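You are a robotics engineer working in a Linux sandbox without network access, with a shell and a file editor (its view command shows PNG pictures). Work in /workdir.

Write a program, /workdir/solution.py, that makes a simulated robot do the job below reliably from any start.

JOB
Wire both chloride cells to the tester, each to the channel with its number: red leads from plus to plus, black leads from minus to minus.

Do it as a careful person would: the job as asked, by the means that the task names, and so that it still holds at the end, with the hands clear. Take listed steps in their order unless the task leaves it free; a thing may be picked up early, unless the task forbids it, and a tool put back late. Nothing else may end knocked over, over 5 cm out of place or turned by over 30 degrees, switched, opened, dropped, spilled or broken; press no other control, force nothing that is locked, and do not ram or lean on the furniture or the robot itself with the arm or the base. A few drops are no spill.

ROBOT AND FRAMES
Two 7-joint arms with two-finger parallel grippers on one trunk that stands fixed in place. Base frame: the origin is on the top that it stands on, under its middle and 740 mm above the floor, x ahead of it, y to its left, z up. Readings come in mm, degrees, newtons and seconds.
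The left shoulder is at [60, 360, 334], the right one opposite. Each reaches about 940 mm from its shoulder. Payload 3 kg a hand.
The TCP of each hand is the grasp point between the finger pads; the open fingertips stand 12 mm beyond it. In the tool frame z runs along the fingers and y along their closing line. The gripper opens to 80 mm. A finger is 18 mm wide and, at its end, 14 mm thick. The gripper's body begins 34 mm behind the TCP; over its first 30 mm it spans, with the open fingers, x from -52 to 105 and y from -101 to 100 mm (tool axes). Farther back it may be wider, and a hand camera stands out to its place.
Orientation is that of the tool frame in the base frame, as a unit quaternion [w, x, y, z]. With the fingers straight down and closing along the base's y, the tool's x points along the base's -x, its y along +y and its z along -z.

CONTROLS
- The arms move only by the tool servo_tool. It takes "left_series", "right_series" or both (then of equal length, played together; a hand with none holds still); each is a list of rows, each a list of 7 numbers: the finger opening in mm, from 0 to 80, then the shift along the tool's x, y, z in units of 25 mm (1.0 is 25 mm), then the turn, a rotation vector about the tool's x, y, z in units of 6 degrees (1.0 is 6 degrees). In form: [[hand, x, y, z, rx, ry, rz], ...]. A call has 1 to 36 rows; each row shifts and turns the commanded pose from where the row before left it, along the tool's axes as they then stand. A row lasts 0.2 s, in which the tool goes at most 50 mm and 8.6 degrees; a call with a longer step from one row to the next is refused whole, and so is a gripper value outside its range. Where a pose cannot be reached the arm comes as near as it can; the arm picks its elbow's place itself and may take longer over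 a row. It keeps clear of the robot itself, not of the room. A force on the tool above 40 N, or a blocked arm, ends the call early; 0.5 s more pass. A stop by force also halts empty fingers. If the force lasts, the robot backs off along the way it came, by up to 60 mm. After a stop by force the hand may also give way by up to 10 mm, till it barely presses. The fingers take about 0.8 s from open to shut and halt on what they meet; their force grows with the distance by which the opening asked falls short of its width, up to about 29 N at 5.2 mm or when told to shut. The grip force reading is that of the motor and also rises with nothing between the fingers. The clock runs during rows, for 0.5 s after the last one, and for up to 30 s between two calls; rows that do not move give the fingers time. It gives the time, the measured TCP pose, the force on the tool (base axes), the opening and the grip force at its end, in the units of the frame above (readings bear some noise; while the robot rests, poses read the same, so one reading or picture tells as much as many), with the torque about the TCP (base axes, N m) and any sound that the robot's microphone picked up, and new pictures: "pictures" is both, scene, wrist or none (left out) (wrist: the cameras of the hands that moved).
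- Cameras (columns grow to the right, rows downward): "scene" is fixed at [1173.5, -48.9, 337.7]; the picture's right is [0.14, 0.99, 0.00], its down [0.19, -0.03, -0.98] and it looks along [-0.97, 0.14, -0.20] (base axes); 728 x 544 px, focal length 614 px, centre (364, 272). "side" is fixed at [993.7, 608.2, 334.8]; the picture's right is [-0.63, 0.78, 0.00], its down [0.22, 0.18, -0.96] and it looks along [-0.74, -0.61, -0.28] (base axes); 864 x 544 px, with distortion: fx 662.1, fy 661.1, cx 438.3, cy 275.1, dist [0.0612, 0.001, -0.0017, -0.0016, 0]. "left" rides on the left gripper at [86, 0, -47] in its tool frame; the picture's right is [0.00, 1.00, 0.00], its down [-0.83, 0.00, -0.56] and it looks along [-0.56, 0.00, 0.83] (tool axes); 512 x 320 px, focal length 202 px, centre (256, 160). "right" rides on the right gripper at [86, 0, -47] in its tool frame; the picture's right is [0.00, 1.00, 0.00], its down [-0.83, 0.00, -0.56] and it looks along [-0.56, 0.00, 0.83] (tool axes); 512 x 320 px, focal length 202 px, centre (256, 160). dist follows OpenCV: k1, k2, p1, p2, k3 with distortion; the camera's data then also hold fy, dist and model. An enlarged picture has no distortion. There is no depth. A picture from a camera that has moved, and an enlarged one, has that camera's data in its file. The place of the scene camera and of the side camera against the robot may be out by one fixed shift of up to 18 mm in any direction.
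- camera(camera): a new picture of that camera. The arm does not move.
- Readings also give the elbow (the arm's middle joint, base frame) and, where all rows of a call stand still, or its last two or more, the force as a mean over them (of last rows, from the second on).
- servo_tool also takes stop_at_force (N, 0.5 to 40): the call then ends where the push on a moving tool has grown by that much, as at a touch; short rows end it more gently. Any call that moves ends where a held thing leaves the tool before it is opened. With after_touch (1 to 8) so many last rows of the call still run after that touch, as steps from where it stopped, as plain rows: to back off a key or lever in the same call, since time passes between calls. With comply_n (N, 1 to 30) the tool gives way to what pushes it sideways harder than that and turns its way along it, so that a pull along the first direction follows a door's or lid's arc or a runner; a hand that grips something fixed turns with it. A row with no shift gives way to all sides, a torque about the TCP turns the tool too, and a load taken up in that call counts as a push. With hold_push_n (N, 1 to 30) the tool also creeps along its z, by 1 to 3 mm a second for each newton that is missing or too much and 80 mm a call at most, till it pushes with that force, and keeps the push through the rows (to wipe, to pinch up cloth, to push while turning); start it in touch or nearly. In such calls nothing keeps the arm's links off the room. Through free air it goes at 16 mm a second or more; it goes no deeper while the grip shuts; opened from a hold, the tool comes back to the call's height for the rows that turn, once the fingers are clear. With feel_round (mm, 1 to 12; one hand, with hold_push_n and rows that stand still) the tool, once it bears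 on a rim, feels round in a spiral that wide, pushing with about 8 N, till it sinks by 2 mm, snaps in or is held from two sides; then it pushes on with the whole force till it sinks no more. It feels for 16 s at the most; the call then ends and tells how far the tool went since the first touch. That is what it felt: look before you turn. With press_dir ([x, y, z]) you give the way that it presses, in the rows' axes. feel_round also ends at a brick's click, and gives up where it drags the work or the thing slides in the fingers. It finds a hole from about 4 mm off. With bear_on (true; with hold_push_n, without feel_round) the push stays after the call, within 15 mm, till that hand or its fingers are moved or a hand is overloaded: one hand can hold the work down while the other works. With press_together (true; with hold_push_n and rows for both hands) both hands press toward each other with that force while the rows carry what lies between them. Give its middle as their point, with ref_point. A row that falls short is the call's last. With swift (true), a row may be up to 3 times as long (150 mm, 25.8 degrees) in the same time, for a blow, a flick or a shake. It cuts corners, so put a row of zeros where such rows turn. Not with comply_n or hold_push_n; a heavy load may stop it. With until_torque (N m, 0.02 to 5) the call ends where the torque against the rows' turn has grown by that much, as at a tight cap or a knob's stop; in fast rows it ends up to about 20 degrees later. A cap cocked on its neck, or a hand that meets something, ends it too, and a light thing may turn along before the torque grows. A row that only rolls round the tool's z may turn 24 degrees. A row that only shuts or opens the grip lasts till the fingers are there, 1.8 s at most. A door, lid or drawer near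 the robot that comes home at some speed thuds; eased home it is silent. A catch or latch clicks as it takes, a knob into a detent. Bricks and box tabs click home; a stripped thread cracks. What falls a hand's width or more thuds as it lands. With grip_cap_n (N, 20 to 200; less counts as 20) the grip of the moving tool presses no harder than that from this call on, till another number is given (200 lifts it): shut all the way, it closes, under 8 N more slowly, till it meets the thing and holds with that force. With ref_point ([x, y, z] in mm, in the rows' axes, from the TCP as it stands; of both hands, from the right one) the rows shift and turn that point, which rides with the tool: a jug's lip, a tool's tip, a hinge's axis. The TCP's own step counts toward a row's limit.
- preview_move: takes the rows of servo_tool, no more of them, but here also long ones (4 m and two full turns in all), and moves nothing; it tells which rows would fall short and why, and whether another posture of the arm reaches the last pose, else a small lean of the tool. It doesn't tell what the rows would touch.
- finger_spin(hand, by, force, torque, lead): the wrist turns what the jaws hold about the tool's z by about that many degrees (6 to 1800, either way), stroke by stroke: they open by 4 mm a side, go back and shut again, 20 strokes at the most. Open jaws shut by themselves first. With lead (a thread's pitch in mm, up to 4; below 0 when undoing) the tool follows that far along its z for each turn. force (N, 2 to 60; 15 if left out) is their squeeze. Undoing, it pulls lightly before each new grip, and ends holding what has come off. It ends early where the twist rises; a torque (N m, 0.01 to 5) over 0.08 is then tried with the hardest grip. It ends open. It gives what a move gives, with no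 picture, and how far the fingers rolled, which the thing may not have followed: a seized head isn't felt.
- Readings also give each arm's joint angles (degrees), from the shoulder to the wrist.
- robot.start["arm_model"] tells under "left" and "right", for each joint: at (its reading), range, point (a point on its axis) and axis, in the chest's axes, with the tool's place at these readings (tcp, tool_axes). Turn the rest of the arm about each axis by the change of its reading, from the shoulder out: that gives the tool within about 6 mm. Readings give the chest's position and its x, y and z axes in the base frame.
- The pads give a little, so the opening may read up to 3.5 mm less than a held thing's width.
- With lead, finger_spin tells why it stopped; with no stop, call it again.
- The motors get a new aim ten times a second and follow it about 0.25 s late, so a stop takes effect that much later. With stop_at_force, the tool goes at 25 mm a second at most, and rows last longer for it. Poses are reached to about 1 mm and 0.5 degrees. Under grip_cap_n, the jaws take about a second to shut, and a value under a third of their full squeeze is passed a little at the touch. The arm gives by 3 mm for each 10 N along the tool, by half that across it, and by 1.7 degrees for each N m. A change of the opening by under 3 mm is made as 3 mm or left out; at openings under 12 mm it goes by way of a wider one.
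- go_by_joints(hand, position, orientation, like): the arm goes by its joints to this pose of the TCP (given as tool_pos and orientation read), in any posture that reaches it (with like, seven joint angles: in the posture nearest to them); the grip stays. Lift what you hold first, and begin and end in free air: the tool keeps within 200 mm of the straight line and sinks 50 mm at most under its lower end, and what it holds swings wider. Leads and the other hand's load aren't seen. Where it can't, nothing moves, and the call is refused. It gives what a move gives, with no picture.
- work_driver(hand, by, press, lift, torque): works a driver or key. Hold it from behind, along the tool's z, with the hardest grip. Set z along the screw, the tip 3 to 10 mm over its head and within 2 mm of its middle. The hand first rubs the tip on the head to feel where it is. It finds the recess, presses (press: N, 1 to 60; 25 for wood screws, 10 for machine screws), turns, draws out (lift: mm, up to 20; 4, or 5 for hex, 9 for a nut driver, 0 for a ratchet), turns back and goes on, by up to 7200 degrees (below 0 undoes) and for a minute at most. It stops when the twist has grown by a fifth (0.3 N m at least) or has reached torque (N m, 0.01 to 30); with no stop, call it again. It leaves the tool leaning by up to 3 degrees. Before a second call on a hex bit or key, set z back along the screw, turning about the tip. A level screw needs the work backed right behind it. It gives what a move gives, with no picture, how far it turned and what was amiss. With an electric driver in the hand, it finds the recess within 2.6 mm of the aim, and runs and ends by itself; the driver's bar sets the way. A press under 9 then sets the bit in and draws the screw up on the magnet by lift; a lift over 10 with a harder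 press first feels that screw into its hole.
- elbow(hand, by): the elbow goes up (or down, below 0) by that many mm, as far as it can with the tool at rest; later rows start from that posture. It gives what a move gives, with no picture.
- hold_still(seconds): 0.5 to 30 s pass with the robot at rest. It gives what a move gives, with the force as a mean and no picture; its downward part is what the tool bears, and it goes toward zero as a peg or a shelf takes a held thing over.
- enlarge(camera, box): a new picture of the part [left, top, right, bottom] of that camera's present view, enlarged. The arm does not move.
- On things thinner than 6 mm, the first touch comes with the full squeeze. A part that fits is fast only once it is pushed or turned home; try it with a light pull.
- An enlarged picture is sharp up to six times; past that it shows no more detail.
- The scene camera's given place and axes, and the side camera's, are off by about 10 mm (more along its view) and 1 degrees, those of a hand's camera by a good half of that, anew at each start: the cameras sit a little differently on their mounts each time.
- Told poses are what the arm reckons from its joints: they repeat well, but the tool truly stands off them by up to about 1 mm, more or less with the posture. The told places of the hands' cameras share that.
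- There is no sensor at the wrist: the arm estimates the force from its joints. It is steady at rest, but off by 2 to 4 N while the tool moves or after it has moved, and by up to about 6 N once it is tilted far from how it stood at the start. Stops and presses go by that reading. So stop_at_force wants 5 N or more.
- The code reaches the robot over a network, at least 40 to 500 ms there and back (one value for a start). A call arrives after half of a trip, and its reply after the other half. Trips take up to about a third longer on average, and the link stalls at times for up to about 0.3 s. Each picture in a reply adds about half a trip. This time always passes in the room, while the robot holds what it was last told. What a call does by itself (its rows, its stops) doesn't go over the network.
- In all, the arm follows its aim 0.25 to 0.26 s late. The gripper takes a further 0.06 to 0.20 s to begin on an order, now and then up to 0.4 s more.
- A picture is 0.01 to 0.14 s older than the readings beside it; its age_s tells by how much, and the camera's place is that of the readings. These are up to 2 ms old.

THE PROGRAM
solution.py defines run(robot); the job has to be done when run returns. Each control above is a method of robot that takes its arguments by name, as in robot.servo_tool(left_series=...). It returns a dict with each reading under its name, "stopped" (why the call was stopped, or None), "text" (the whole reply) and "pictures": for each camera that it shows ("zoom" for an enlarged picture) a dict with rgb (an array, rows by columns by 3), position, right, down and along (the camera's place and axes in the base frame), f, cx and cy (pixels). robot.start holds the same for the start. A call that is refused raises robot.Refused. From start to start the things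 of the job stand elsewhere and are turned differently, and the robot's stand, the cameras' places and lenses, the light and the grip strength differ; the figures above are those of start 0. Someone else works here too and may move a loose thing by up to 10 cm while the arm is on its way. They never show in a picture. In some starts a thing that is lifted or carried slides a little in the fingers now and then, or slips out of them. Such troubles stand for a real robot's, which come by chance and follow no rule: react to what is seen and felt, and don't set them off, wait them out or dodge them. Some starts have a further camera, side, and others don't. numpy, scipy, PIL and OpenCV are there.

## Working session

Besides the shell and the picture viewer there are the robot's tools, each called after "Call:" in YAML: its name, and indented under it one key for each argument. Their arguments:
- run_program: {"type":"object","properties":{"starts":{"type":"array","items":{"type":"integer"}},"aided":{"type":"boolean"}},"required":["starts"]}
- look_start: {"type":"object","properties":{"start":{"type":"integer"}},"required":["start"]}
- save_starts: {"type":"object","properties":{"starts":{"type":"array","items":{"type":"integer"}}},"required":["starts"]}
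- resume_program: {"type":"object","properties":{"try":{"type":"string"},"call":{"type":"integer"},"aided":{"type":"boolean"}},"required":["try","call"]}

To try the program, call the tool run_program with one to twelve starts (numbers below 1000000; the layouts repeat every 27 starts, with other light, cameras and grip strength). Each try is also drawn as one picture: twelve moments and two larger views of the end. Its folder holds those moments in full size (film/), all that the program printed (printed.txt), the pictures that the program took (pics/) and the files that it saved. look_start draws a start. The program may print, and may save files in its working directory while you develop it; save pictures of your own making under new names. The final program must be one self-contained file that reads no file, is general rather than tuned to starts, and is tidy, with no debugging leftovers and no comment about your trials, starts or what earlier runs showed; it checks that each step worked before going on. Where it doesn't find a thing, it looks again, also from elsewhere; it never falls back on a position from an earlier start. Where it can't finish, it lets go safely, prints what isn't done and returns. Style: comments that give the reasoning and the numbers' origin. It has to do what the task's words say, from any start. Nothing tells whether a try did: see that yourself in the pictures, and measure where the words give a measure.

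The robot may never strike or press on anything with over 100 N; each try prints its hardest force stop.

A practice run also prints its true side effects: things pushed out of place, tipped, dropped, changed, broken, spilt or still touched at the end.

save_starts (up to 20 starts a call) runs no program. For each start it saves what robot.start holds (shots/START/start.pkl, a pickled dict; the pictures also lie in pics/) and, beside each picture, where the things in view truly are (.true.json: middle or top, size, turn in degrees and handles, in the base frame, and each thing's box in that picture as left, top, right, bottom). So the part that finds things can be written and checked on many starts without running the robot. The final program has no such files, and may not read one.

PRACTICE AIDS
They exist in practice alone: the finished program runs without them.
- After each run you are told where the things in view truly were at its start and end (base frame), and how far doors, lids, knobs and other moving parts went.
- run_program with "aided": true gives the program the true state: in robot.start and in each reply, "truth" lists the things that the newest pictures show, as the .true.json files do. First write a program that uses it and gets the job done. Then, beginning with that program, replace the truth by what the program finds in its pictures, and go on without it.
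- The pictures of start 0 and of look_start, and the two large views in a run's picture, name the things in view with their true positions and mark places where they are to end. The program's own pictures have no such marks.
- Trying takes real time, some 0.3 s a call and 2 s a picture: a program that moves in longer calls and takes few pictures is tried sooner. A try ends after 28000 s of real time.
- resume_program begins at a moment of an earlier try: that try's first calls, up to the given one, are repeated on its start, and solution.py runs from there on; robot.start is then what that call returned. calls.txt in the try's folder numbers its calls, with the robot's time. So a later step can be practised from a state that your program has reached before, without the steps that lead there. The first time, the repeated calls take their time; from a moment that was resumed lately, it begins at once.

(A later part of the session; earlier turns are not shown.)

```bash
cd /workdir && sed -n 1,330p src/e_job.py
```

```text
# ----------------------------------------------------------------------------------- job

GRIP_BACK = 24.0             # the fingertips take a plug's body this far behind its front
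GRIP_OPENING = 24.0          # 5 mm of play on either side of a plug


@dataclass(eq=False)
class Port:
    """A socket that is to get a plug."""
    name: str
    housing: Housing
    index: int
    seated: bool = False

    def plug(self, gap=0.0):
        """A plug in line with the socket, its body's front so far from the face."""
        front = self.housing.socket(self.index) + gap * heading(self.housing.yaw)
        return Plug(COLOURS[self.index % 2], front, self.housing.yaw)


@dataclass(eq=False)
class Wire:
    """A connection to make: its two ports, in the order of their y, and where its lead lay."""
    colour: str
    ports: list
    spot: np.ndarray = None

    @property
    def seated(self):
        return [port for port in self.ports if port.seated]

    @property
    def done(self):
        return len(self.seated) == 2


def holding(plug):
    """The hand's pose when it holds a plug that is placed like this."""
    return Pose.pinching(plug.at(GRIP_BACK), plug.yaw).moved(UP * (plug.front[2] - BODY_RADIUS))


class Station:
    """What stands on the bench, and how the arms get about between it."""

    def __init__(self, robot):
        self.arms = [Arm(robot, "right", -1), Arm(robot, "left", 1)]
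        self.arm = None      # the one at work; the other is parked
        self.tester = None
        self.cells = []
        self.wires = []

    @property
    def housings(self):
        return [h for h in (self.tester, *self.cells) if h is not None]

    @property
    def ports(self):
        return [port for wire in self.wires for port in wire.ports]

    def obstacles(self, without=None):
        found = []
        for housing in self.housings:
            sides = [housing.build.sockets[p.index] for p in self.ports if p.housing is housing and p.seated]
            plugs = [([0, s - 8, SOCKET_Z - 7], [BODY + 5, s + 8, SOCKET_Z + 7]) for s in sides]
            if housing is not without:
                found.append((housing, np.array(housing.blocks() + plugs, float)))
        return found

    def room(self, pose, opening=GRIP_OPENING, without=None):
        return clearance(pose.place(hand_points(opening)), self.obstacles(without))

    def use(self, arm):
        if self.arm is not arm:
            self.park()
            self.arm = arm

    def park(self):
        if self.arm is not None:
            self.travel(self.arm.parking)
            self.arm = None

    def arm_for(self, *poses):
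        """The arm at work if it reaches all these poses with some to spare, else the better one."""
        spare = {arm: min(arm.spare_reach(pose) for pose in poses) for arm in self.arms}
        best = max(self.arms, key=lambda arm: min(spare[arm], 60) + 45 * (arm is self.arm and spare[arm] > 0))
        return best if spare[best] > -10 else None

    def travel(self, goal, step=40.0, ceiling=260.0):
        """Go to a pose above the leads, straight if that is clear, else further out or higher up."""
        arm = self.arm
        start, goal_above = arm.pose.raised_to(TRAVEL_Z), goal.raised_to(TRAVEL_Z)
        opening = max(arm.opening, arm.width)
        needed = min(12.0, self.room(start, opening) - 1, self.room(goal_above, opening) - 1)
        for out, height in itertools.product((0, 30, 60, 100, 140), (TRAVEL_Z, ceiling)):
            middle = [p.moved(out * heading(0)).raised_to(height) for p in (start, goal_above)]
            for way in ([goal_above], [middle[0], goal_above], [middle[1], goal_above], [*middle, goal_above]):
                poses = [p for a, b in zip([start, *way], way) for p in a.steps_to(b, 15.0)]
                if all(self.room(p, opening) >= needed and arm.spare_reach(p) > -15 for p in poses):
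                    return arm.move(start, *way, goal, step=step)
        raise Trouble("there is no clear way for the hand")

    def look_from(self, camera, yaw, lean, at=None, zoom=1.0):
        self.travel(Pose.with_camera_at(camera, yaw, lean))
        return self.arm.look(at, zoom)

    def search(self, stations):
        """Look at the row of housings from these places along the bench, one after the other."""
        for y in stations:
            pose = Pose.with_camera_at([455, y, 275], 0, 58)
            if self.arm.spare_reach(pose) > 0:
                self.travel(pose)
                view = self.arm.look()
                yield view, [housing for _, housing in find_housings(view)]

    def calibrate_camera(self):
        """Four pictures of the tester, turned toward this arm as far as its reach demands."""
        arm, tester = self.arm, self.tester
        for shift in np.linspace(0, 1, 5) * arm.side:
            aim = tester.place([0, 60 * shift, 65])
            poses = [Pose.with_camera_at(aim + out * heading(yaw) + up * UP, yaw, lean)
                     for out, up, bearing, lean in ((155, 205, 30 * arm.side, 55), (150, 205, 0, 60),
                                                    (155, 205, -30 * arm.side, 55), (85, 215, 0, 36))
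                     for yaw in [tester.yaw + bearing + 25 * shift]]
            if min(map(arm.spare_reach, poses)) > 10:
                break
        views = []
        for pose in poses:
            self.travel(pose)
            views.append(arm.look(tester.place([0, 0, 65]), 1.5))
        arm.mount, fitted = calibrate(views, tester)
        tester.pose = fitted.pose
        return views

    def face_view(self, housing):
        """A close picture of a cell's face, to which its pose is fitted."""
        for swing in (0, 20, -20, 40, -40):
            yaw = housing.yaw + swing
            pose = Pose.with_camera_at(housing.place([0, 0, 240]) + 130 * heading(yaw), yaw, 58)
            if self.arm.spare_reach(pose) > 0 and self.room(pose, self.arm.opening) > 15:
                self.travel(pose)
                view = self.arm.look(housing.place([0, 0, 80]), 1.8)
                fitted = fit_housing(view, housing, 12)
                if fitted:
                    housing.pose = fitted.pose
                    return view
        return None

    def find_cell(self, side):
        """The cell on this side of the tester and a close picture of it."""
        middle = self.tester.pose[1]
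        # With the hand's room between them, a cell's middle is about 260 mm from the tester's.
        for _, housings in self.search(middle + side * np.array([260, 340, 180, 440])):
            for cell in housings:
                if cell.build is CELL and side * (cell.pose[1] - middle) > TESTER.half_width:
                    view = self.face_view(cell)
                    if view:
                        return cell, view
        raise Trouble("a cell was not found")

    def find_tester(self):
        for arm in self.arms:
            self.use(arm)
            for _, housings in self.search(arm.side * np.array([60, 220, -80, 380])):
                for housing in housings:
                    if housing.build is TESTER:
                        self.tester = housing
                        try:
                            return self.calibrate_camera()
                        except Trouble:
                            self.tester = None
        raise Trouble("the tester was not found")

    def survey(self):
        """Calibrate both cameras, find the housings and read which cell belongs to which channel."""
        for arm in sorted(self.arms, key=lambda a: -a.side * a.pose.position[1]):
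            arm.move(arm.parking)
        views = self.find_tester()
        cell_twos, first = {}, self.arm
        for arm in sorted(self.arms, key=lambda a: a is not first):
            if arm is not first:
                self.use(arm)
                views += self.calibrate_camera()
            cell, view = self.find_cell(arm.side)
            self.cells.append(cell)
            cell_twos[cell] = sum(looks_like_two(view, cell, side) for side in (-1, 1))
        channel_twos = {side: sum(looks_like_two(view, self.tester, side) for view in views) for side in (-1, 1)}
        for number, cell, side in zip((1, 2), sorted(cell_twos, key=cell_twos.get), sorted(channel_twos, key=channel_twos.get)):
            for index, (colour, pole) in enumerate(zip(COLOURS, ("minus", "plus"))):
                ports = [Port(f"cell {number} {pole}", cell, index),
                         Port(f"channel {number} {pole}", self.tester, index + 1 + side)]
                self.wires.append(Wire(colour, sorted(ports, key=lambda port: port.plug().front[1])))

    def hidden(self):
        """What hides the bench in a picture: housings, seated plugs and the fingers."""
        return self.arm.finger_shadows() + [housing.place(corners(low - 2, high + 2))
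                                            for housing, boxes in self.obstacles() for low, high in boxes]

    def map_bench(self, stations):
        """From straight above, with the fingers beyond the bench's edge as far as the reach allows."""
        bench = BenchMap()
        for y in sorted(stations, key=lambda y: abs(y - self.arm.pose.position[1]) if self.arm else y):
            poses = [Pose.with_camera_at([x, y, 330], 0, lean) for x, lean in ((520, 36), (490, 30), (460, 24))]
            arm = self.arm_for(poses[-1])
            if arm:
                self.use(arm)
                arm.opening = 80.0
                self.travel(next((p for p in poses if arm.spare_reach(p) > 0), poses[-1]))
                bench.add(arm.look(np.array([430, y, 0.0]), 1.3), self.hidden())
        return bench


class Job(Station):
    """Wiring, plug by plug.  Each attempt starts from a fresh look at the bench."""

    # -- making room at a cell

    def socket_room(self, cell, others):
        """The hand's least distance from the other housings while it plugs into this cell."""
        points = hand_points(GRIP_OPENING)
        return min(clearance(holding(Port("", cell, index).plug(gap)).place(points), others)
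                   for gap in (-3, 20, 45) for index in (0, 1))

    def roomy_pose(self, cell):
        """The nearest pose of a cell that lets the hand, which is 204 mm wide, past the tester."""
        others = self.obstacles(without=cell)
        shell = np.vstack([surface(*box) for box in cell.blocks()])
        least = min(clearance(cell.place(shell), others) - 1, 5.0)
        changes = grid(np.arange(0, 101, 4), np.arange(-48, 49, 4), np.arange(-45, 46, 3))
        shares = np.c_[length(changes[:, :2]) / 50, np.abs(changes[:, 2]) / 30]     # of what may stay
        for change in changes[np.argsort(shares.max(1) + 0.2 * shares.sum(1))]:
            if (self.socket_room(shifted(cell, change), others) > 9 and
                    all(clearance(shifted(cell, k * change).place(shell), others) > least for k in (0.3, 0.6, 1))):
                return shifted(cell, change)
        raise Trouble("no place for the cell leaves room for the hand")

    def drag(self, cell, goal):
        """Slide a cell to a goal by the top front edge of its block nearer to the tester."""
        side = CELL.sockets[int(cell.pose[1] < self.tester.pose[1])]
        start, end = (Pose(h.place([-1, side, CELL.height - 1]), h.yaw, 35.0) for h in (cell, goal))
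        self.use(self.arm_for(start, end) or self.arm)
        arm = self.arm
        arm.opening = 62.0
        self.travel(start.moved(-35 * start.axes[:, 2]))
        if arm.nudge(start.position - arm.pose.position, 5.0, force=10):
            arm.move(start.moved(-40 * start.axes[:, 2]))
            raise Trouble("the fingers met the cell")
        try:
            arm.grip(0)
            if abs(arm.width - 45) > 5:
                raise Trouble("the fingers missed the cell's block")
            arm.move(*start.steps_to(end, 4.0, 1.5))
        finally:
            cell.pose = np.array([*arm.pose.position[:2] - turn("z", arm.pose.yaw)[:2, :2] @ [-1, side], arm.pose.yaw])
            arm.grip(62)
            arm.move(arm.pose.moved(-45 * arm.axes[:, 2]), step=15.0)

    def relocate(self, cell):
        """Measure a cell anew, and search for it if it is no longer where it was."""
        if not self.face_view(cell):
            cell.pose = self.find_cell(np.sign(cell.pose[1] - self.tester.pose[1]))[0].pose

    def make_room(self, cell):
        for _ in range(4):
            if self.socket_room(cell, self.obstacles(without=cell)) > 4:
                return
            self.use(self.arm_for(holding(Port("", cell, 0).plug(60)), holding(Port("", cell, 1).plug(60))) or self.arm)
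            self.relocate(cell)
            before = Housing(CELL, cell.pose)
            try:
                self.drag(cell, self.roomy_pose(cell))
            finally:
                self.relocate(cell)
                self.dragged[cell] = self.dragged.get(cell, 0) + change_between(before, cell)
        raise Trouble("the cell does not move clear of the tester")

    def put_back(self, cell):
        """A cell may end 50 mm and 30 degrees from where it stood; stay a fifth inside that."""
        for _ in range(3):
            change = self.dragged.get(cell, np.zeros(3))
            share = max(length(change[:2]) / 50, abs(change[2]) / 30)
            if share < 0.8:
                return
            self.use(self.arm_for(holding(Port("", cell, 0).plug(60)), holding(Port("", cell, 1).plug(60))) or self.arm)
            self.relocate(cell)
            before = Housing(CELL, cell.pose)
            try:
                self.drag(cell, shifted(cell, change * (0.4 / share - 1)))
            finally:
                self.relocate(cell)
                self.dragged[cell] = change + change_between(before, cell)

    # -- finding a lead

    def loose_ends(self, bench, wire):
        """The lying plugs on this map that belong to the wire's lead, or [] if that is in doubt."""
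        twin = next(w for w in self.wires if w.colour == wire.colour and w is not wire)
        loose = [plug for plug in bench.plugs(wire.colour)
                 if all(length(plug.front - place) > 8 for place in self.mistaken)][:6]
        if twin.done:
            return loose[:2 - len(wire.seated)]
        owners = [None] * len(loose) + [w for w in (wire, twin) for _ in w.seated]
        ends = loose + [port.plug() for w in (wire, twin) for port in w.seated]
        leads = {}
        for pair in bench.pairs(ends):
            owner = next((owners[k] for k in pair if owners[k]), None)
            if owner is None:    # an untouched lead goes to the wire to which it lies nearer
                spot = np.mean([ends[k].front for k in pair], 0)
                owner = min((w for w in (wire, twin) if not w.seated), key=lambda w: length(w.spot - spot), default=None)
            leads.setdefault(owner, pair)
        if wire in leads:
            return [loose[k] for k in leads[wire] if k < len(loose)]
        if twin in leads and len(bench.views) > 1:
            return [plug for k, plug in enumerate(loose) if k not in leads[twin]][:2 - len(wire.seated)]
        return []

    def whole_bench(self, offset=0.0):
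        return self.map_bench(self.tester.pose[1] + offset + np.array([-330, -110, 110, 330]))

    def allot_leads(self):
        """Of the two leads of a colour, each goes to the wire on its side of the bench."""
        bench = self.whole_bench()
        for colour in COLOURS:
            wires = sorted((w for w in self.wires if w.colour == colour), key=lambda w: w.ports[0].plug().front[1])
            plugs = bench.plugs(colour)[:6]
            spots = sorted((np.mean([plugs[k].front for k in pair], 0) for pair in bench.pairs(plugs)[:2]), key=lambda s: s[1])
            for k, wire in enumerate(wires):
                wire.spot = spots[k] if len(spots) == 2 else np.mean([port.plug(100).front for port in wire.ports], 0)
```

```bash
cd /workdir && sed -n 330,640p src/e_job.py; cat dev/hooks.py dev/x2.py dev/load.py tmp/view.py
```

```text
    def find_lead(self, wire):
        near = np.mean([wire.spot[1]] + [port.plug().front[1] for port in wire.seated])
        for look in (lambda: self.map_bench([near]), self.whole_bench, lambda: self.whole_bench(110.0)):
            bench = look()
            plugs = self.loose_ends(bench, wire)
            if plugs:
                wire.spot = np.mean([plug.front for plug in plugs], 0)
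                return bench, plugs
        self.mistaken.clear()
        raise Trouble(f"a {wire.colour} lead was not found")

    # -- taking a plug

    def fingers_fit(self, bench, pose, point):
        """Whether the fingers can come down on the bench either side of this point."""
        half = GRIP_OPENING / 2
        return (all(bench.clutter(point, pose.yaw, (-17, 15), sides) < 25 for sides in ((half + 1, half + 16), (-half - 15, -half)))
                and self.can_stand(pose))

    def can_stand(self, pose):
        return self.arm_for(pose) is not None and min(self.room(pose), self.room(pose.raised_to(TRAVEL_Z))) > 4

    def plug_grips(self, bench, plug):
        """Poses in which to take a plug for plugging, the best first.

        The flat pads turn a plug into line as they close, so the hand may come askew.
        """
        for skew, back in itertools.product((0, 10, -10, 20, -20, 30, -30), (GRIP_BACK, GRIP_BACK - 3, GRIP_BACK + 2)):
            pose = Pose.pinching(plug.at(back), plug.yaw + skew)
            if abs(pose.yaw) < 100 and self.fingers_fit(bench, pose, plug.at(back)):
                yield pose

    def tug_grips(self, bench, plug):
        """Poses in which to take a lead anywhere, with the distance from the plug's front and
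        the direction of the lead there; near the plug first, where the stiff cord steers it best."""
        cord = bench.follow(plug)[0][0]
        places = [(back, plug.at(back), plug.yaw) for back in (18, 8, 26)]
        places += [(BODY + BOOT + k * bench.STEP, cord[k], yaw_of(cord[k + 1] - cord[k - 1])) for k in range(2, 28, 2)]
        for (back, point, yaw), skew, lean in itertools.product(places, (0, 15, -15, 30, -30), (0.0, 20.0, LEAN)):
            for hand_yaw in (wrap(yaw + skew), wrap(yaw + skew + 180)):
                pose = Pose.pinching(point, hand_yaw, lean)
                if abs(hand_yaw) < 95 and self.fingers_fit(bench, pose, point):
                    yield pose, back, yaw + skew

    def pinch(self, pose):
        """Come down until the fingertips touch the bench, and close."""
        arm = self.arm
        arm.opening = GRIP_OPENING
        self.travel(pose.moved(10 * UP), step=25.0)
        touched = arm.nudge(pose.position - 5 * UP - arm.pose.position, 2.5, force=6)
        if arm.pose.position[2] > pose.position[2] + 3 or not touched:
            raise Trouble("the fingertips did not come down on the bench")
        arm.grip(0)
        if arm.width < 2:
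            raise Trouble("the fingers closed on nothing")

    def free_place(self, bench, wire, near, back=GRIP_BACK):
        """A clear place close to near where a plug can lie facing the housings and be taken."""
        places = []
        for x, y in grid(np.arange(340, 481, 14), near[1] + np.arange(-112, 113, 14)):
            plug = Plug(wire.colour, np.array([x, y, BODY_RADIUS]), 0.0)
            reach = max([length(port.plug(BODY + BOOT).front - plug.at(BODY + BOOT)) for port in wire.seated], default=0)
            if reach < CORD - 90 and x + back < 570:
                places.append((bench.clutter(plug.front, 0, (-20, 60), (-36, 37)) / 2 + length(plug.front[:2] - near[:2]), plug))
        for _, plug in sorted(places, key=lambda place: place[0]):
            if self.room(holding(plug)) > 25 and self.arm.spare_reach(holding(plug)) > 0:
                return plug
        raise Trouble("there is no free place for a plug")

    def set_down(self, pose):
        """Lower what the fingers hold onto the bench and let go."""
        arm = self.arm
        self.travel(pose.moved(18 * UP), step=20.0, ceiling=TRAVEL_Z)
        arm.nudge(pose.position + 1 * UP - arm.pose.position, 3.0, force=6)
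        self.let_go()

    def let_go(self):
        arm = self.arm
        arm.grip(GRIP_OPENING)
        arm.move(arm.pose.moved(30 * UP), step=10.0)

    def tug(self, bench, wire, plug, port):
        """Pull a plug that is covered, askew or hemmed in to a place where it can be taken."""
        pose, back, yaw = next(self.tug_grips(bench, plug), (None, 0, 0))
        if pose is None:
            raise Trouble("the fingers fit nowhere on the lead")
        self.use(self.arm_for(pose))
        place = self.free_place(bench, wire, np.array([max(plug.front[0], 420), plug.front[1]]), back)
        goal = Pose.pinching(place.at(back), np.clip(pose.yaw - wrap(yaw), -90, 90), pose.lean)
        print(f"tug {plug.front} {plug.yaw:.0f} back {back} hand {pose.yaw:.0f} {pose.lean} -> {place.front} {goal.yaw:.0f}")
        self.pinch(pose)
        self.set_down(goal)

    # -- plugging in

    def hover_look(self, bench, plug):
        """A close look from above a plug on the way to it; it may have been moved meanwhile."""
        arm = self.arm
        arm.opening = 80.0
        poses = [Pose.pinching(plug.at(GRIP_BACK), share * np.clip(plug.yaw, -60, 60), lean).moved(lift * UP)
                 for lift, lean in ((75, LEAN), (130, 30.0)) for share in (1, 0.5, 0)]
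        pose = next((p for p in poses if self.room(p, arm.opening) > 10 and arm.spare_reach(p) > 0), None)
        if pose is None:
            raise Trouble("the hand cannot get above the plug")
        self.travel(pose)
        view = arm.look(plug.at(BODY / 2), 1.6)
        fitted = fit_plug(view, plug, 5)
        if fitted is None:
            self.mistaken.append(plug.front)
            raise Trouble("the plug is not where it was seen")
        bench.add(view, self.hidden())
        return fitted

    def look_at_held(self, plug):
        return self.arm.look(plug.at(8), 3.0)

    def take(self, bench, plug, pose):
        """Pinch a plug and see how it lies in the fingers while its height is still known."""
        arm = self.arm
        self.pinch(pose)
        if abs(arm.width - 12) > 1.6:
            raise Trouble("the fingers hold something else than the plug's body")
        point = pose.place(np.array([-9.0, 0, 12]))
        back = length(point[:2] - plug.front[:2])
        guess = Plug(plug.colour, point + BODY_RADIUS * UP - back * heading(pose.yaw), pose.yaw)
        view = self.look_at_held(guess)
        fitted = fit_plug(view, guess, 3, shown=0.6)
        if fitted is None:
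            raise Trouble("the plug does not show between the fingers")
        return Hold(arm, view, fitted)

    def aim(self, port, hold):
        """Look at the socket from in front of it, and follow it if it has been moved."""
        housing = port.housing
        for _ in range(4):
            self.travel(hold.pose_for(port.plug(PIN + 62)).raised_to(TRAVEL_Z + 6), step=20.0, ceiling=TRAVEL_Z)
            view = self.arm.look()
            fitted = fit_housing(view, housing, 8)
            if fitted is None:
                raise Trouble("the socket is not where it was seen")
            shift = length(fitted.socket(port.index) - housing.socket(port.index))
            print('aim',port.name,fitted.pose-housing.pose)
            housing.pose = fitted.pose
            if shift < 6:
                return
        raise Trouble("the socket does not stay in place")

    def find_hole(self, port, hold):
        """Feel for the hole with a light push, round the aim if need be.

        The pin finds the hole from 1.3 mm off.  Height is what the camera above sees worst,
        so that is varied first.  A hard push beside the hole would tilt the plug in the fingers.
        """
        arm, out = self.arm, heading(port.housing.yaw)
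        for aside, up in ((0, 0), (0, 1.8), (0, -1.8), (1.8, 0.9), (-1.8, -0.9), (-1.8, 0.9), (1.8, -0.9), (0, 3.6), (0, -3.6)):
            offset = aside * heading(port.housing.yaw + 90) + up * UP
            arm.settle(hold.pose_for(port.plug(PIN + 4)).moved(offset))
            view = self.look_at_held(hold.plug())
            slid = hold.slid(view)
            miss = port.plug(PIN + 4).front + offset - hold.plug(view).front
            print('align',miss,'by tool',port.plug(PIN + 4).front + offset - hold.plug().front,'slid',slid)
            if length(miss - (miss @ out) * out) > 0.5:
                arm.settle(arm.pose.moved(miss - (miss @ out) * out))
            start = arm.pose
            stopped = arm.nudge(-(13 - miss @ out) * out, 2.0, force=8)
            depth = (start.position - arm.pose.position) @ out - (4 - miss @ out)
            print('probe',aside,up,round(depth,1),stopped,arm.read('contact_force'))
            if depth > 3.5:
                return start.moved(-(4 - miss @ out + PIN) * out)
            arm.move(start, step=5.0)
        raise Trouble("the pin does not find the hole")

    def push_home(self, port, home):
        """Push in small steps till the plug clicks: 17 N do that, and from 20 N a cell slides."""
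        arm, out = self.arm, heading(port.housing.yaw)
        step = (arm.pose.position - home.position) @ out - 2
        for _ in range(10):
            stopped = arm.nudge(-step * out, 2.0)
            force = arm.read("contact_force") @ out
            print('push',round((home.position-arm.pose.position)@out,1),round(force,1),arm.reading.get("heard"),stopped)
            if "click" in str(arm.reading.get("heard")):
                return
            if stopped or force > 28:
                break
            step = 1.5
        raise Trouble("the plug does not click home")

    def check_port(self, port):
        """Look at a socket from in front; tells how far its plug stands proud, None if it has none."""
        pose = holding(port.plug(PIN + 62)).raised_to(TRAVEL_Z + 20)
        self.use(self.arm_for(pose) or self.arm)
        self.travel(pose)
        fitted = fit_housing(self.arm.look(), port.housing, 8)
        if fitted:
            port.housing.pose = fitted.pose
        gap = gap_at(self.arm.look(port.plug().at(20), 3.0), port.plug())
        print('check',port.name,gap,fitted is not None)
        return gap

    def plug_in(self, wire):
        """One attempt at the next plug of a wire."""
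        bench, plugs = self.find_lead(wire)
        ports = [port for port in wire.ports if not port.seated]
        if len(plugs) == 2:      # keep their order, so that the cord gets no twist
            plugs.sort(key=lambda plug: plug.front[1])
            # The plug left lying is disturbed least if the two stay about as far apart as they were.
            choices = sorted(zip(plugs, ports, plugs[::-1]), key=lambda c: abs(length(c[1].plug().front - c[2].front) - 150))
        else:
            choices = [(plugs[0], min(ports, key=lambda port: length(port.plug().front - plugs[0].front)))]
        plug, port = max(choices, key=lambda c: any(self.plug_grips(bench, c[0])))[:2]
        print('plug',port.name,plug.front,plug.yaw,round(plug.score,2),[round(j[0]) for j in getattr(bench,'joins',[])[:4]],'t',self.arm.reading['time_s'])
        at_socket = [holding(port.plug(gap)) for gap in (0, PIN + 62)]
        lying = holding(Plug(plug.colour, plug.front, np.clip(plug.yaw, -60, 60)))
        arm = self.arm_for(lying, *at_socket)
        self.use(arm or self.arm_for(lying) or self.arm)
        plug = self.hover_look(bench, plug)
        pose = next(self.plug_grips(bench, plug), None)
        if pose is None or arm is None:
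            return self.tug(bench, wire, plug, port)
        try:
            hold = self.take(bench, plug, pose)
            print('held',hold.front,hold.skew,'skew',round(pose.yaw-plug.yaw),self.arm.width,self.arm.pose.position[2])
            self.aim(port, hold)
            home = self.find_hole(port, hold)
            self.push_home(port, home)
        except Trouble:
            if 9 < arm.width < 15 and arm.pose.position[2] > 30:
                arm.move(arm.pose.moved(25 * heading(arm.pose.yaw)), step=5.0)
                place = self.free_place(bench, wire, port.plug(110).front)
                wire.spot = place.front
                self.set_down(holding(place))
            else:
                self.let_go()
            raise
        self.let_go()
        gap = self.check_port(port)
        port.seated = True

    def work(self):
        self.dragged, self.mistaken = {}, []
        self.survey()
        print('survey',self.tester.pose,[c.pose for c in self.cells],[a.mount for a in self.arms],[p.name for p in self.ports])
        self.allot_leads()
        print('spots',[w.spot for w in self.wires])
        near = self.arm.side
        for wire in sorted(self.wires, key=lambda w: -near * np.sign(w.spot[1] - self.tester.pose[1]) * 1000 - abs(w.ports[0].plug().front[1] + w.ports[1].plug().front[1] - 2 * self.tester.pose[1])):
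            cell = next(port.housing for port in wire.ports if port.housing is not self.tester)
            for _ in range(8):
                try:
                    if not wire.done:
                        self.make_room(cell)
                        self.plug_in(wire)
                except Trouble as trouble:
                    print("TROUBLE", trouble)
        for cell in self.cells:
            print('dragged',self.dragged.get(cell))
            self.put_back(cell)
        self.park()


class Hold:
    """How a plug lies in the fingers, measured while it was still on the bench."""

    def __init__(self, arm, view, plug):
        self.arm, self.colour = arm, plug.colour
        self.front = (plug.front - arm.pose.position) @ arm.axes
        self.skew = plug.yaw - arm.pose.yaw
        self.in_camera = (plug.front - view.position) @ view.axes
        self.reference = self.measure(view)

    def plug(self, view=None):
        """Where the plug is now, by the arm's reading or, more steadily, by a picture's."""
        front = view.position + view.axes @ self.in_camera if view else self.arm.pose.position + self.arm.axes @ self.front
        return Plug(self.colour, front, self.arm.pose.yaw)

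    def measure(self, view):
        plug = self.plug(view)
        values, share = fit_held(view, plug)
        return np.r_[(values[:3] - plug.front) @ turn("z", plug.yaw), values[3] - plug.yaw, values[4], share]

    def slid(self, view):
        return self.measure(view) - self.reference

    def pose_for(self, plug):
        pose = Pose(plug.front, plug.yaw)
        return pose.moved(-pose.axes @ self.front)


def shifted(cell, change):
    """A cell with its middle shifted and turned by (x, y, degrees)."""
    yaw = cell.yaw + change[2]
    return Housing(CELL, [*(cell.middle + CELL.depth / 2 * heading(yaw))[:2] + change[:2], yaw])


def change_between(before, after):
    return np.array([*(after.middle - before.middle)[:2], after.yaw - before.yaw])


def run(robot):
    Job(robot).work()


# ---- development hooks
import pickle, time as _time
np.set_printoptions(suppress=True, precision=2, linewidth=200)
_n = [0]
_look = Arm.look
def _look2(self, at=None, zoom=1.0):
    v = _look(self, at, zoom); _n[0] += 1
    import sys
    tag = sys._getframe(1).f_code.co_name
    pickle.dump(dict(rgb=v.rgb.astype(np.uint8), f=v.f, cx=v.centre[0], cy=v.centre[1], position=v.told[0], right=v.told[1][:, 0], down=v.told[1][:, 1], along=v.told[1][:, 2],
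                     mount=self.mount.copy(), tool=self.pose.position, axes=self.axes, width=self.width, time=self.reading['time_s'], at=at), open(f'v{_n[0]:03d}_{tag}.pkl', 'wb'))
    return v
Arm.look = _look2
_le = Job.loose_ends
def _le2(self, bench, wire):
    r = _le(self, bench, wire)
    im = np.full((*bench.SIZE, 3), 255.); im -= bench.ink['black'][..., None] * 255; im -= bench.ink['red'][..., None] * [255, 255, 0]
    im = (im.clip(0, 255) * (.8 + .2 * bench.seen[..., None])).astype(np.uint8)
    P = lambda x: tuple(int(v) for v in (x[:2] - bench.ORIGIN)[::-1])
    for p in r: cv2.arrowedLine(im, P(p.at(30)), P(p.at(-18)), (255, 120, 0), 2)
    c = np.flatnonzero(bench.seen.any(0))
    cv2.imwrite(f'm{_n[0]:03d}.png', im[60:560, c[0]:c[-1]])
    return r
Job.loose_ends = _le2

def run(robot):
    job = Job(robot); arm = job.arms[0]; arm.opening = 0.0; job.arm = arm
    arm.mount = np.array([0.89,-2.18,-4.59,-0.48,0.27,-0.07])
    arm.reading = robot.hold_still(seconds=0.5)
    job.tester = Housing(TESTER, [314.18, 49.25, -0.21])
    hold = Hold.__new__(Hold); hold.front = np.array([12.89, 0.02, 22.51])
    port = Port('t', job.tester, 0)
    job.aim(port, hold)
    out = heading(job.tester.yaw); side = heading(job.tester.yaw + 90)
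    def push(home, feedback, line=None, n=14):
        log = []
        for i in range(n):
            p = arm.pose.position - home
            fix = np.zeros(3)
            if feedback: fix = -((p - line) - ((p - line) @ out) * out) * 1.0
            arm.play([[*(-1.3 * out + fix) @ arm.axes / 25, 0, 0, 0]])
            p = arm.pose.position - home; f = arm.read('contact_force')
            log.append(f"{18 - p @ out:.1f}({p @ side:.1f},{p[2]:.1f}):{f @ out:.0f}({f @ side:.0f},{f[2]:.0f})")
            if arm.reading.get('heard') or f @ out > 24: break
        print('   ', ' '.join(log[-8:]), arm.reading.get('heard'))
    for off, fb, yaw in [((0, 0), 0, 0), ((0, 0), 1, 0), ((0.8, 0), 0, 0), ((-0.8, 0), 0, 0), ((0, -0.8), 0, 0), ((0, 0), 0, 2)]:
        def at(gap):
            p = port.plug(gap); p.yaw += yaw
            return hold.pose_for(p).moved(off[0] * side + off[1] * UP)
        arm.settle(at(PIN + 4)); a = arm.pose.position - at(PIN + 4).position
        arm.nudge(-13 * out, 2.0, force=9); home = hold.pose_for(port.plug(0)).position
        print(off, fb, yaw, a, 'probe', arm.pose.position - home)
        if (arm.pose.position - home) @ out < 14:
            push(home, fb, arm.pose.position - home)
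        arm.nudge(32 * out, 3.0)
        v = arm.look(arm.pose.position + arm.axes @ hold.front, 3.0)
    off, yaw = (0, 0), 0
    for k in range(2):
        arm.settle(at(PIN + 4)); arm.nudge(-16 * out, 2.0, force=9); print('probe', arm.pose.position - home)
        depth = 18 - (arm.pose.position - home) @ out
        arm.grip(22); v = arm.look(port.plug(10).front, 3.0)
        pusher = lambda gap: Pose(port.plug(gap).at(BODY), port.housing.yaw).moved(-Pose(np.zeros(3), port.housing.yaw).axes @ [9, 0, 12])
        arm.settle(pusher(18 - depth + 2.5)); arm.grip(10.0); print('w', arm.width); v = arm.look(port.plug(20).front, 3.0)
        push(pusher(0).position, k, arm.pose.position - pusher(0).position, 20)
        v = arm.look(port.plug(20).front, 3.0)
        arm.nudge(5 * out, 3.0); arm.grip(22); arm.settle(at(0)); arm.grip(0); arm.nudge(35 * out, 3.0)
import glob,json,pickle,sys,os,time
for _f in sorted(glob.glob('/workdir/src/*.py')): exec(compile(open(_f).read(),_f,'exec'))
np.set_printoptions(suppress=True,linewidth=200,precision=2)
def L(f):
    if f.endswith('.pkl'): return pickle.load(open(f,'rb'))
    p={k:(np.array(v) if isinstance(v,list) else v) for k,v in json.load(open(f[:-4]+'.json')).items()}; p['rgb']=cv2.imread(f)[:,:,::-1]; return p
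Z6=np.zeros(6)
import pickle,cv2,numpy as np,sys
out=sys.argv[1]; cols=int(sys.argv[2]); ims=[]
for f in sys.argv[3:]:
    if f.endswith('.pkl'): im=pickle.load(open(f,'rb'))['rgb'][:,:,::-1].copy()
    else: im=cv2.imread(f)
    cv2.putText(im,f.split('/')[-1],(5,15),0,0.5,(0,255,255),1)
    ims.append(im)
H=max(i.shape[0] for i in ims); W=max(i.shape[1] for i in ims)
ims=[cv2.copyMakeBorder(i,0,H-i.shape[0],0,W-i.shape[1],0) for i in ims]
while len(ims)%cols: ims.append(ims[0]*0)
cv2.imwrite(out,np.vstack([np.hstack(ims[i:i+cols]) for i in range(0,len(ims),cols)]))
```

```bash
cd /workdir && ls runs runs/014_start0 runs/011_start0 | head -120; cat runs/014_start0/printed.txt; ls shots/0 shots/0/pics
```

```text
runs:
002_start0
003_start0
004_start0
005_start0
006_start1
006_start11
006_start13
006_start15
006_start4
006_start9
007_start0
008_start0
009_start1
010_start0
011_start0
012_start0
013_start0
014_start0

runs/011_start0:
calls.txt
film
film.png
m018.png
m023.png
m027.png
m031.png
m035.png
m039.png
m043.png
m047.png
m051.png
m056.png
m060.png
m062.png
m064.png
m068.png
m070.png
m074.png
m079.png
m081.png
m083.png
m087.png
m089.png
m092.png
m097.png
m100.png
m103.png
m106.png
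m110.png
m114.png
m117.png
m120.png
m123.png
m126.png
m135.png
m137.png
m140.png
m143.png
pics
printed.txt
solution.py
v001_search.pkl
v002_calibrate_camera.pkl
v003_calibrate_camera.pkl
v004_calibrate_camera.pkl
v005_calibrate_camera.pkl
v006_search.pkl
v007_face_view.pkl
v008_calibrate_camera.pkl
v009_calibrate_camera.pkl
v010_calibrate_camera.pkl
v011_calibrate_camera.pkl
v012_search.pkl
v013_face_view.pkl
v014_map_bench.pkl
v015_map_bench.pkl
v016_map_bench.pkl
v017_map_bench.pkl
v018_map_bench.pkl
v019_hover_look.pkl
v020_look_at_held.pkl
v021_aim.pkl
v022_look_at_held.pkl
v023_map_bench.pkl
v024_hover_look.pkl
v025_look_at_held.pkl
v026_aim.pkl
v027_map_bench.pkl
v028_hover_look.pkl
v029_look_at_held.pkl
v030_aim.pkl
v031_map_bench.pkl
v032_hover_look.pkl
v033_look_at_held.pkl
v034_aim.pkl
v035_map_bench.pkl
v036_hover_look.pkl
v037_look_at_held.pkl
v038_aim.pkl
v039_map_bench.pkl
v040_hover_look.pkl
v041_look_at_held.pkl
v042_aim.pkl
v043_map_bench.pkl
v044_hover_look.pkl
v045_look_at_held.pkl
v046_aim.pkl
v047_map_bench.pkl
v048_hover_look.pkl
v049_look_at_held.pkl
v050_aim.pkl
v051_map_bench.pkl
v052_hover_look.pkl
v053_look_at_held.pkl
v054_aim.pkl
v055_look_at_held.pkl
v056_map_bench.pkl
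v057_map_bench.pkl
aim t [1.96 1.08 0.23]
(0, 0) 0 0 [-0.31 -0.32  0.34] probe [ 9.59 -0.02  0.24]
    12.3(-0.4,0.9):15(-0,-5) 12.4(-0.4,1.1):18(-0,-6) 12.4(-0.4,1.1):19(-1,-4) 13.0(-0.6,1.2):23(-1,-5) 13.4(-0.6,1.4):23(-1,-5) 14.6(-0.4,1.5):23(-2,-5) 15.9(-0.8,2.0):23(-3,-5) 17.5(-0.6,2.1):23(-2,-3) None
(0, 0) 1 0 [-0.01 -0.22  0.44] probe [9.39 0.18 0.44]
    16.2(-0.1,0.7):6(-3,-2) 16.5(-0.0,0.6):7(-3,0) 16.8(0.3,0.7):9(-4,-1) 17.3(0.4,0.8):11(-5,1) 17.8(0.1,1.0):13(-2,-0) 18.2(0.1,0.9):15(-3,2) 20.8(0.3,0.7):12(-4,1) 22.3(0.2,0.5):12(-3,3) snap
(0.8, 0) 0 0 [-0.21  0.28  0.04] probe [15.59  0.08 -0.26]
(-0.8, 0) 0 0 [-0.11  0.28  0.14] probe [16.19 -0.42  0.04]
(0, -0.8) 0 0 [ 0.49 -0.22 -0.16] probe [11.29 -0.32 -0.96]
    12.2(-0.2,-0.9):5(-1,-2) 12.5(-0.3,-0.6):7(-2,-2) 13.4(-0.6,-0.8):8(-2,-2) 14.0(-0.4,-0.7):9(-2,-2) 14.2(-0.4,-0.6):11(-3,-2) 14.6(-0.5,-0.5):13(-3,-3) 15.0(-0.5,-0.3):14(-3,-3) 18.9(-0.6,0.1):8(-0,-2) snap
(0, 0) 0 2 [ 0.7  -0.17  0.04] probe [11.69  0.98 -0.56]
    12.2(0.8,0.1):8(-1,-6) 12.2(0.8,0.1):9(-1,-4) 12.9(0.8,0.0):10(1,-4) 14.2(0.7,0.2):12(1,-5) 14.3(0.7,0.2):14(-1,-5) 14.6(0.3,0.7):16(1,-6) 14.9(0.1,1.0):17(1,-7) 14.9(-0.0,1.1):20(1,-9) None
probe [ 9.49 -0.12  0.34]
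w 10.4
    12.7(0.3,1.2):6(-1,-2) 13.3(-0.2,1.5):8(-0,-1) 14.2(0.3,1.6):9(-2,-1) 14.8(-0.5,1.9):12(-1,-0) 15.1(-0.1,1.6):12(-2,0) 15.4(-0.3,1.9):16(-1,-0) 15.6(-0.3,2.2):18(-1,-0) 19.4(-0.1,2.1):13(-1,1) snap
probe [ 7.19  0.08 -0.16]
w 10.4
    12.6(0.1,0.2):4(-0,0) 13.1(0.4,0.9):6(-0,-0) 13.6(0.6,0.9):8(-0,-1) 14.0(0.7,0.4):10(-1,1) 14.1(0.8,0.4):12(-1,1) 14.4(0.8,0.5):14(-2,0) 15.4(0.3,0.6):15(-1,0) 19.5(0.7,0.1):11(-1,2) snap
shots/0:
pics
start.pkl

shots/0/pics:
000_left.json
000_left.png
000_left.true.json
000_right.json
000_right.png
000_right.true.json
000_scene.json
000_scene.png
000_scene.true.json
000_side.json
000_side.png
000_side.true.json
```

View /workdir/start0/pics/000_scene.png

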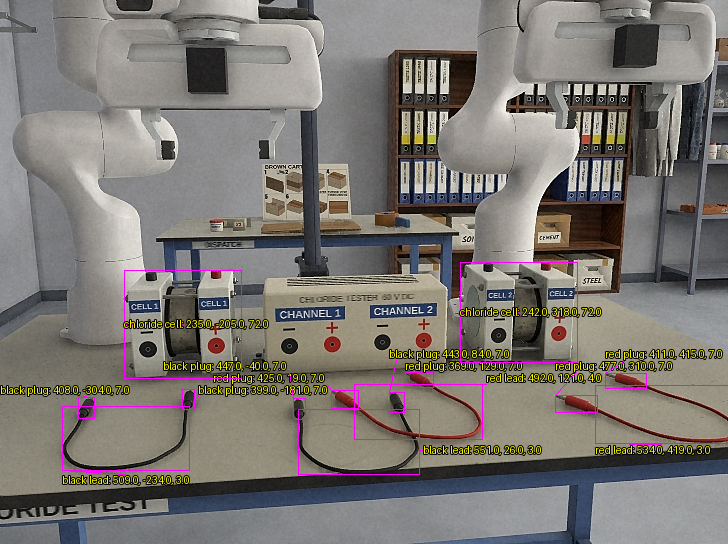

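```bash
cd /workdir && cat runs/011_start0/printed.txt | cut -c1-170 | head -150; ls runs/011_start0 | grep held | tr '\n' ' '
```

```text
survey [314.18  49.25  -0.21] [array([ 301.43, -201.91,    2.5 ]), array([306.25, 314.27,  -2.05])] [array([ 0.89, -2.18, -4.59, -0.48,  0.27, -0.07]), array([-3.15,  1.4
spots [array([ 393.58, -245.07,    6.5 ]), array([384.8,  69.4,   6.5]), array([433.54,  20.72,   6.5 ]), array([433.51, 357.  ,   6.5 ])]
plug cell 1 minus [ 399.58 -305.07    6.5 ] 6.0 0.99 [2, 24, 26] t 56.7
held [12.89  0.02 22.51] 1.1709468035852773 skew 0 11.8 15.4
aim cell 1 minus [-0.31  0.04 -0.02]
align [-0.51  0.1  -0.34] by tool [-0.23 -0.24 -0.09] slid [-1.18 -0.06  2.59  0.02  2.33  0.14]
probe 0 0 8.0 False [ 4.   2.2 -1.7]
push -6.2 12.8 None False
push -5.6 15.0 None False
push -4.7 15.1 None False
push -3.5 17.6 None False
push -2.6 19.4 None False
push -0.9 19.6 None False
push 0.7 19.3 None False
push 3.8 14.0 None False
push 5.7 14.0 None False
push 7.3 13.5 None False
TROUBLE the plug does not click home
plug cell 1 minus [ 411.5 -245.5    6.5] 0.0 0.96 [2, 21, 22] t 90.5
held [13.17  0.88 22.2 ] -0.4274254711536174 skew 0 11.8 15.2
TROUBLE the socket is not where it was seen
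plug cell 1 minus [ 409.5 -299.5    6.5] 0.0 0.97 [1, 28, 29, 48] t 111.4
held [12.78 -0.26 22.14] 1.5403463186939597 skew 0 11.8 15.3
TROUBLE the socket is not where it was seen
plug cell 1 minus [ 411.5 -245.5    6.5] 0.0 0.97 [2, 20, 23] t 131.8
held [12.96  0.14 22.36] 0.5464212392526364 skew 0 11.8 15.2
TROUBLE the socket is not where it was seen
plug cell 1 minus [ 409.5 -299.5    6.5] 0.0 0.95 [2, 28, 28, 37] t 152.2
held [13.89 -0.11 22.94] 1.1461007680990876 skew 0 11.8 15.2
TROUBLE the socket is not where it was seen
plug cell 1 minus [ 409.5 -245.5    6.5] 0.0 0.95 [2, 23, 23] t 173.4
held [13.7  -0.24 22.93] 1.981712946215291 skew 0 11.8 15.2
TROUBLE the socket is not where it was seen
plug cell 1 minus [ 409.58 -303.07    6.5 ] 6.0 0.98 [2, 28, 29, 36] t 193.3
held [13.57 -0.27 22.63] 1.80565522607084 skew 0 11.8 15.1
TROUBLE the socket is not where it was seen
plug cell 1 minus [ 409.5 -245.5    6.5] 0.0 0.98 [2, 21, 23] t 214.1
held [13.4   0.58 22.47] 0.509734877107747 skew 0 11.8 15.2
TROUBLE the socket is not where it was seen
plug channel 2 minus [435.5 -39.5   6.5] 0.0 0.92 [3, 27, 29] t 235.7
held [13.19  0.66 22.55] -0.44424087722580397 skew 0 11.8 15.3
aim channel 2 minus [2.02 0.85 0.27]
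align [-0.49 -0.27  0.09] by tool [-0.45 -0.36  0.1 ] slid [-1.   -0.05  0.59  0.16  7.36  0.06]
probe 0 0 7.1 True [-2.8  0.1  1.3]
push -7.6 8.7 None False
push -7.5 12.4 None False
push -7.4 14.3 None False
push -7.4 16.2 None False
push -7.1 19.9 None False
push -6.6 21.8 None False
push -6.1 23.3 None False
push -4.6 23.1 None False
push -2.0 22.7 None False
push -0.4 22.0 None False
TROUBLE the plug does not click home
plug channel 2 minus [442.8 136.6   6.5] -24.0 0.91 [1, 36, 36, 62] t 289.2
tug [441.48 135.91   6.5 ] -23 back 18 hand 7 0.0 -> [410.    79.91   6.5 ] 0
plug channel 2 minus [407.83  81.62   6.5 ] -12.0 0.88 [5] t 314.8
TROUBLE the fingers hold something else than the plug's body
plug channel 2 minus [405.83  79.62   6.5 ] -12.0 0.87 [1, 4, 30, 32] t 348.9
TROUBLE the fingers hold something else than the plug's body
plug channel 2 minus [408.8  84.6   6.5] -24.0 0.96 [2, 29, 29, 55] t 383.6
held [10.86  0.92 20.05] -0.31187091811727186 skew 0 11.5 14.9
aim channel 2 minus [-0.08  0.04 -0.01]
align [0.1  0.32 0.37] by tool [-0.05 -0.16  0.26] slid [ 0.06 -0.04  1.69  0.4  -3.67  0.05]
probe 0 0 6.7 False [ 6.1  1.9 -0.2]
push -4.9 11.1 None False
push -4.3 13.2 None False
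push -4.2 16.9 None False
push -4.2 19.1 None False
push -4.0 22.8 None False
push -3.5 24.3 None False
push -2.7 25.0 None False
push -2.6 28.9 None False
TROUBLE the right hand fell short of its goal
plug cell 2 minus [472.8 152.6   6.5] -24.0 0.88 [5, 26, 29] t 410.7
tug [470.78 153.68   6.5 ] -25 back 8 hand -10 0.0 -> [466.   209.68   6.5 ] 0
TROUBLE the fingertips did not come down on the bench
plug cell 2 minus [473.51 156.     6.5 ] -30.0 0.9 [5, 26, 29, 31] t 426.6
tug [470.82 153.77   6.5 ] -25 back 8 hand -10 0.0 -> [466.   209.77   6.5 ] 0
TROUBLE the fingertips did not come down on the bench
plug channel 2 minus [493.83  19.38   6.5 ] 12.0 0.79 [1, 19, 27, 27] t 450.5
TROUBLE the plug is not where it was seen
plug cell 2 plus [399.51 409.     6.5 ] 30.0 1.0 [2, 36, 36] t 461.2
TROUBLE the plug does not show between the fingers
plug cell 2 plus [399.51 409.     6.5 ] 30.0 1.0 [2, 18, 36, 37] t 474.0
held [12.53 -0.82 21.88] 3.3838703015591065 skew 0 11.8 15.2
aim cell 2 plus [-0.76  0.51 -0.01]
align [0.35 0.25 0.28] by tool [ 0.42 -0.54  0.14] slid [-2.02 -0.17  1.37 -0.55  2.26  0.09]
probe 0 0 8.5 False [1.6 1.3 0.7]
push -5.7 9.4 None False
push -5.2 11.2 None False
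push -4.4 13.5 None False
push -3.5 16.0 None False
push -2.7 16.7 None False
push -1.5 17.8 None False
push -0.5 18.0 None False
push 1.3 18.4 None False
push 5.0 13.4 None False
push 7.8 11.7 None False
TROUBLE the plug does not click home
plug cell 2 plus [425.83 355.38   6.5 ] 12.0 1.0 [2, 27, 28] t 510.9
TROUBLE the plug does not show between the fingers
plug cell 2 plus [425.83 355.38   6.5 ] 12.0 0.99 [2, 4, 26, 27] t 524.5
TROUBLE the plug does not show between the fingers
plug cell 2 plus [423.83 353.38   6.5 ] 12.0 1.0 [2, 4, 26, 27] t 537.3
TROUBLE the plug does not show between the fingers
plug cell 2 plus [425.83 353.38   6.5 ] 12.0 1.0 [2, 3, 27, 27] t 550.7
held [13.01 -1.33 21.85] 4.135852179300894 skew 0 11.8 15.0
TROUBLE the socket is not where it was seen
plug cell 2 plus [381.5 400.5   6.5] 0.0 0.99 [1, 21, 28, 30] t 571.0
held [13.29 -1.33 22.46] 3.448473930387051 skew 0 11.8 15.1
TROUBLE the socket is not where it was seen
plug cell 2 plus [423.83 339.38   6.5 ] 12.0 1.0 [2, 17, 26, 28] t 591.6
TROUBLE the plug does not show between the fingers
plug channel 1 plus [355.83 127.38   6.5 ] 12.0 1.0 [4, 7, 26, 27] t 604.9
TROUBLE the plug does not show between the fingers
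plug channel 1 plus [356.23 123.86   6.5 ] 18.0 1.0 [4, 9, 27, 28] t 618.5
TROUBLE the plug does not show between the fingers
plug channel 1 plus [356.23 123.86   6.5 ] 18.0 1.0 [4, 9, 27, 28] t 632.8
TROUBLE the plug does not show between the fingers
plug channel 1 plus [356.23 123.86   6.5 ] 18.0 1.0 [4, 9, 27, 28] t 646.5
held [12.64 -0.95 21.94] 3.5813870729078303 skew 0 11.8 15.2
aim channel 1 plus [-1.97 -0.5  -0.44]
align [0.25 0.18 0.5 ] by tool [ 0.36 -0.38  0.18] slid [-0.22 -0.18 -2.61 -1.35 -3.88  0.21]
probe 0 0 0.6 True [-0.6  0.9  1.9]
align [0.02 0.69 0.07] by tool [0.03 0.17 0.09] slid [-0.24 -0.12 -3.13 -1.5  -2.94  0.19]
probe 0 1.8 -0.3 True [1.3 0.7 1.7]
align [0.26 0.02 0.92] by tool [ 0.29 -0.5   0.68] slid [-0.19 -0.11 -3.08 -1.43 -3.33  0.21]
probe 0 -1.8 -0.1 True [-0.5  2.4  1.4]
align [-0.01  0.5   0.18] by tool [ 0.06  0.19 -0.37] slid [-0.24 -0.   -2.48 -1.77 -3.81  0.25]
probe 1.8 0.9 -0.8 True [-1.4  1.5  0.4]
align [0.18 0.14 0.17] by tool [ 0.35 -0.17  0.08] slid [-0.21  0.01 -2.64 -1.73 -3.4   0.21]
probe -1.8 -0.9 6.8 True [-3.   3.3  1.2]
push -7.2 6.0 None False
push -6.5 8.7 None False
push -6.0 10.5 None False
push -5.4 12.6 None False
push -4.9 14.4 None False
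push -0.9 9.8 snap False
push -0.9 13.4 None False
push -0.8 15.8 None False
push -0.8 20.0 None False
push -0.7 22.3 None False
TROUBLE the plug does not click home
plug channel 1 plus [437.35 -47.54   6.5 ] 42.0 0.89 [4, 32, 34] t 712.1
tug [437.3  -46.12   6.5 ] 37 back 80.0 hand 17 0.0 -> [452.   -88.12   6.5 ] 0
plug cell 1 plus [ 456.8 -117.6    6.5] 24.0 1.0 [4] t 731.7
TROUBLE the plug does not show between the fingers
plug cell 1 plus [ 456.8 -119.6    6.5] 24.0 1.0 [5] t 744.2
v020_look_at_held.pkl v022_look_at_held.pkl v025_look_at_held.pkl v029_look_at_held.pkl v033_look_at_held.pkl v037_look_at_held.pkl v041_look_at_held.pkl v045_look_at_held.pkl v049_look_at_held.pkl v053_look_at_held.pkl v055_look_at_held.pkl v076_look_at_held.pkl v078_look_at_held.pkl v091_look_at_held.pkl v094_look_at_held.pkl v096_look_at_held.pkl v099_look_at_held.pkl v102_look_at_held.pkl v105_look_at_held.pkl v108_look_at_held.pkl v112_look_at_held.pkl v116_look_at_held.pkl v119_look_at_held.pkl v122_look_at_held.pkl v125_look_at_held.pkl v128_look_at_held.pkl v130_look_at_held.pkl v131_look_at_held.pkl v132_look_at_held.pkl v133_look_at_held.pkl v134_look_at_held.pkl v139_look_at_held.pkl v142_look_at_held.pkl v145_look_at_held.pkl 
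```

```bash
cd /workdir/runs/011_start0 && python ../../tmp/view.py /workdir/tmp/a.png 3 v020*.pkl v022*.pkl v055*.pkl v076*.pkl v078*.pkl v091*.pkl v094*.pkl v096*.pkl v130*.pkl
```

```text
(no output)
```

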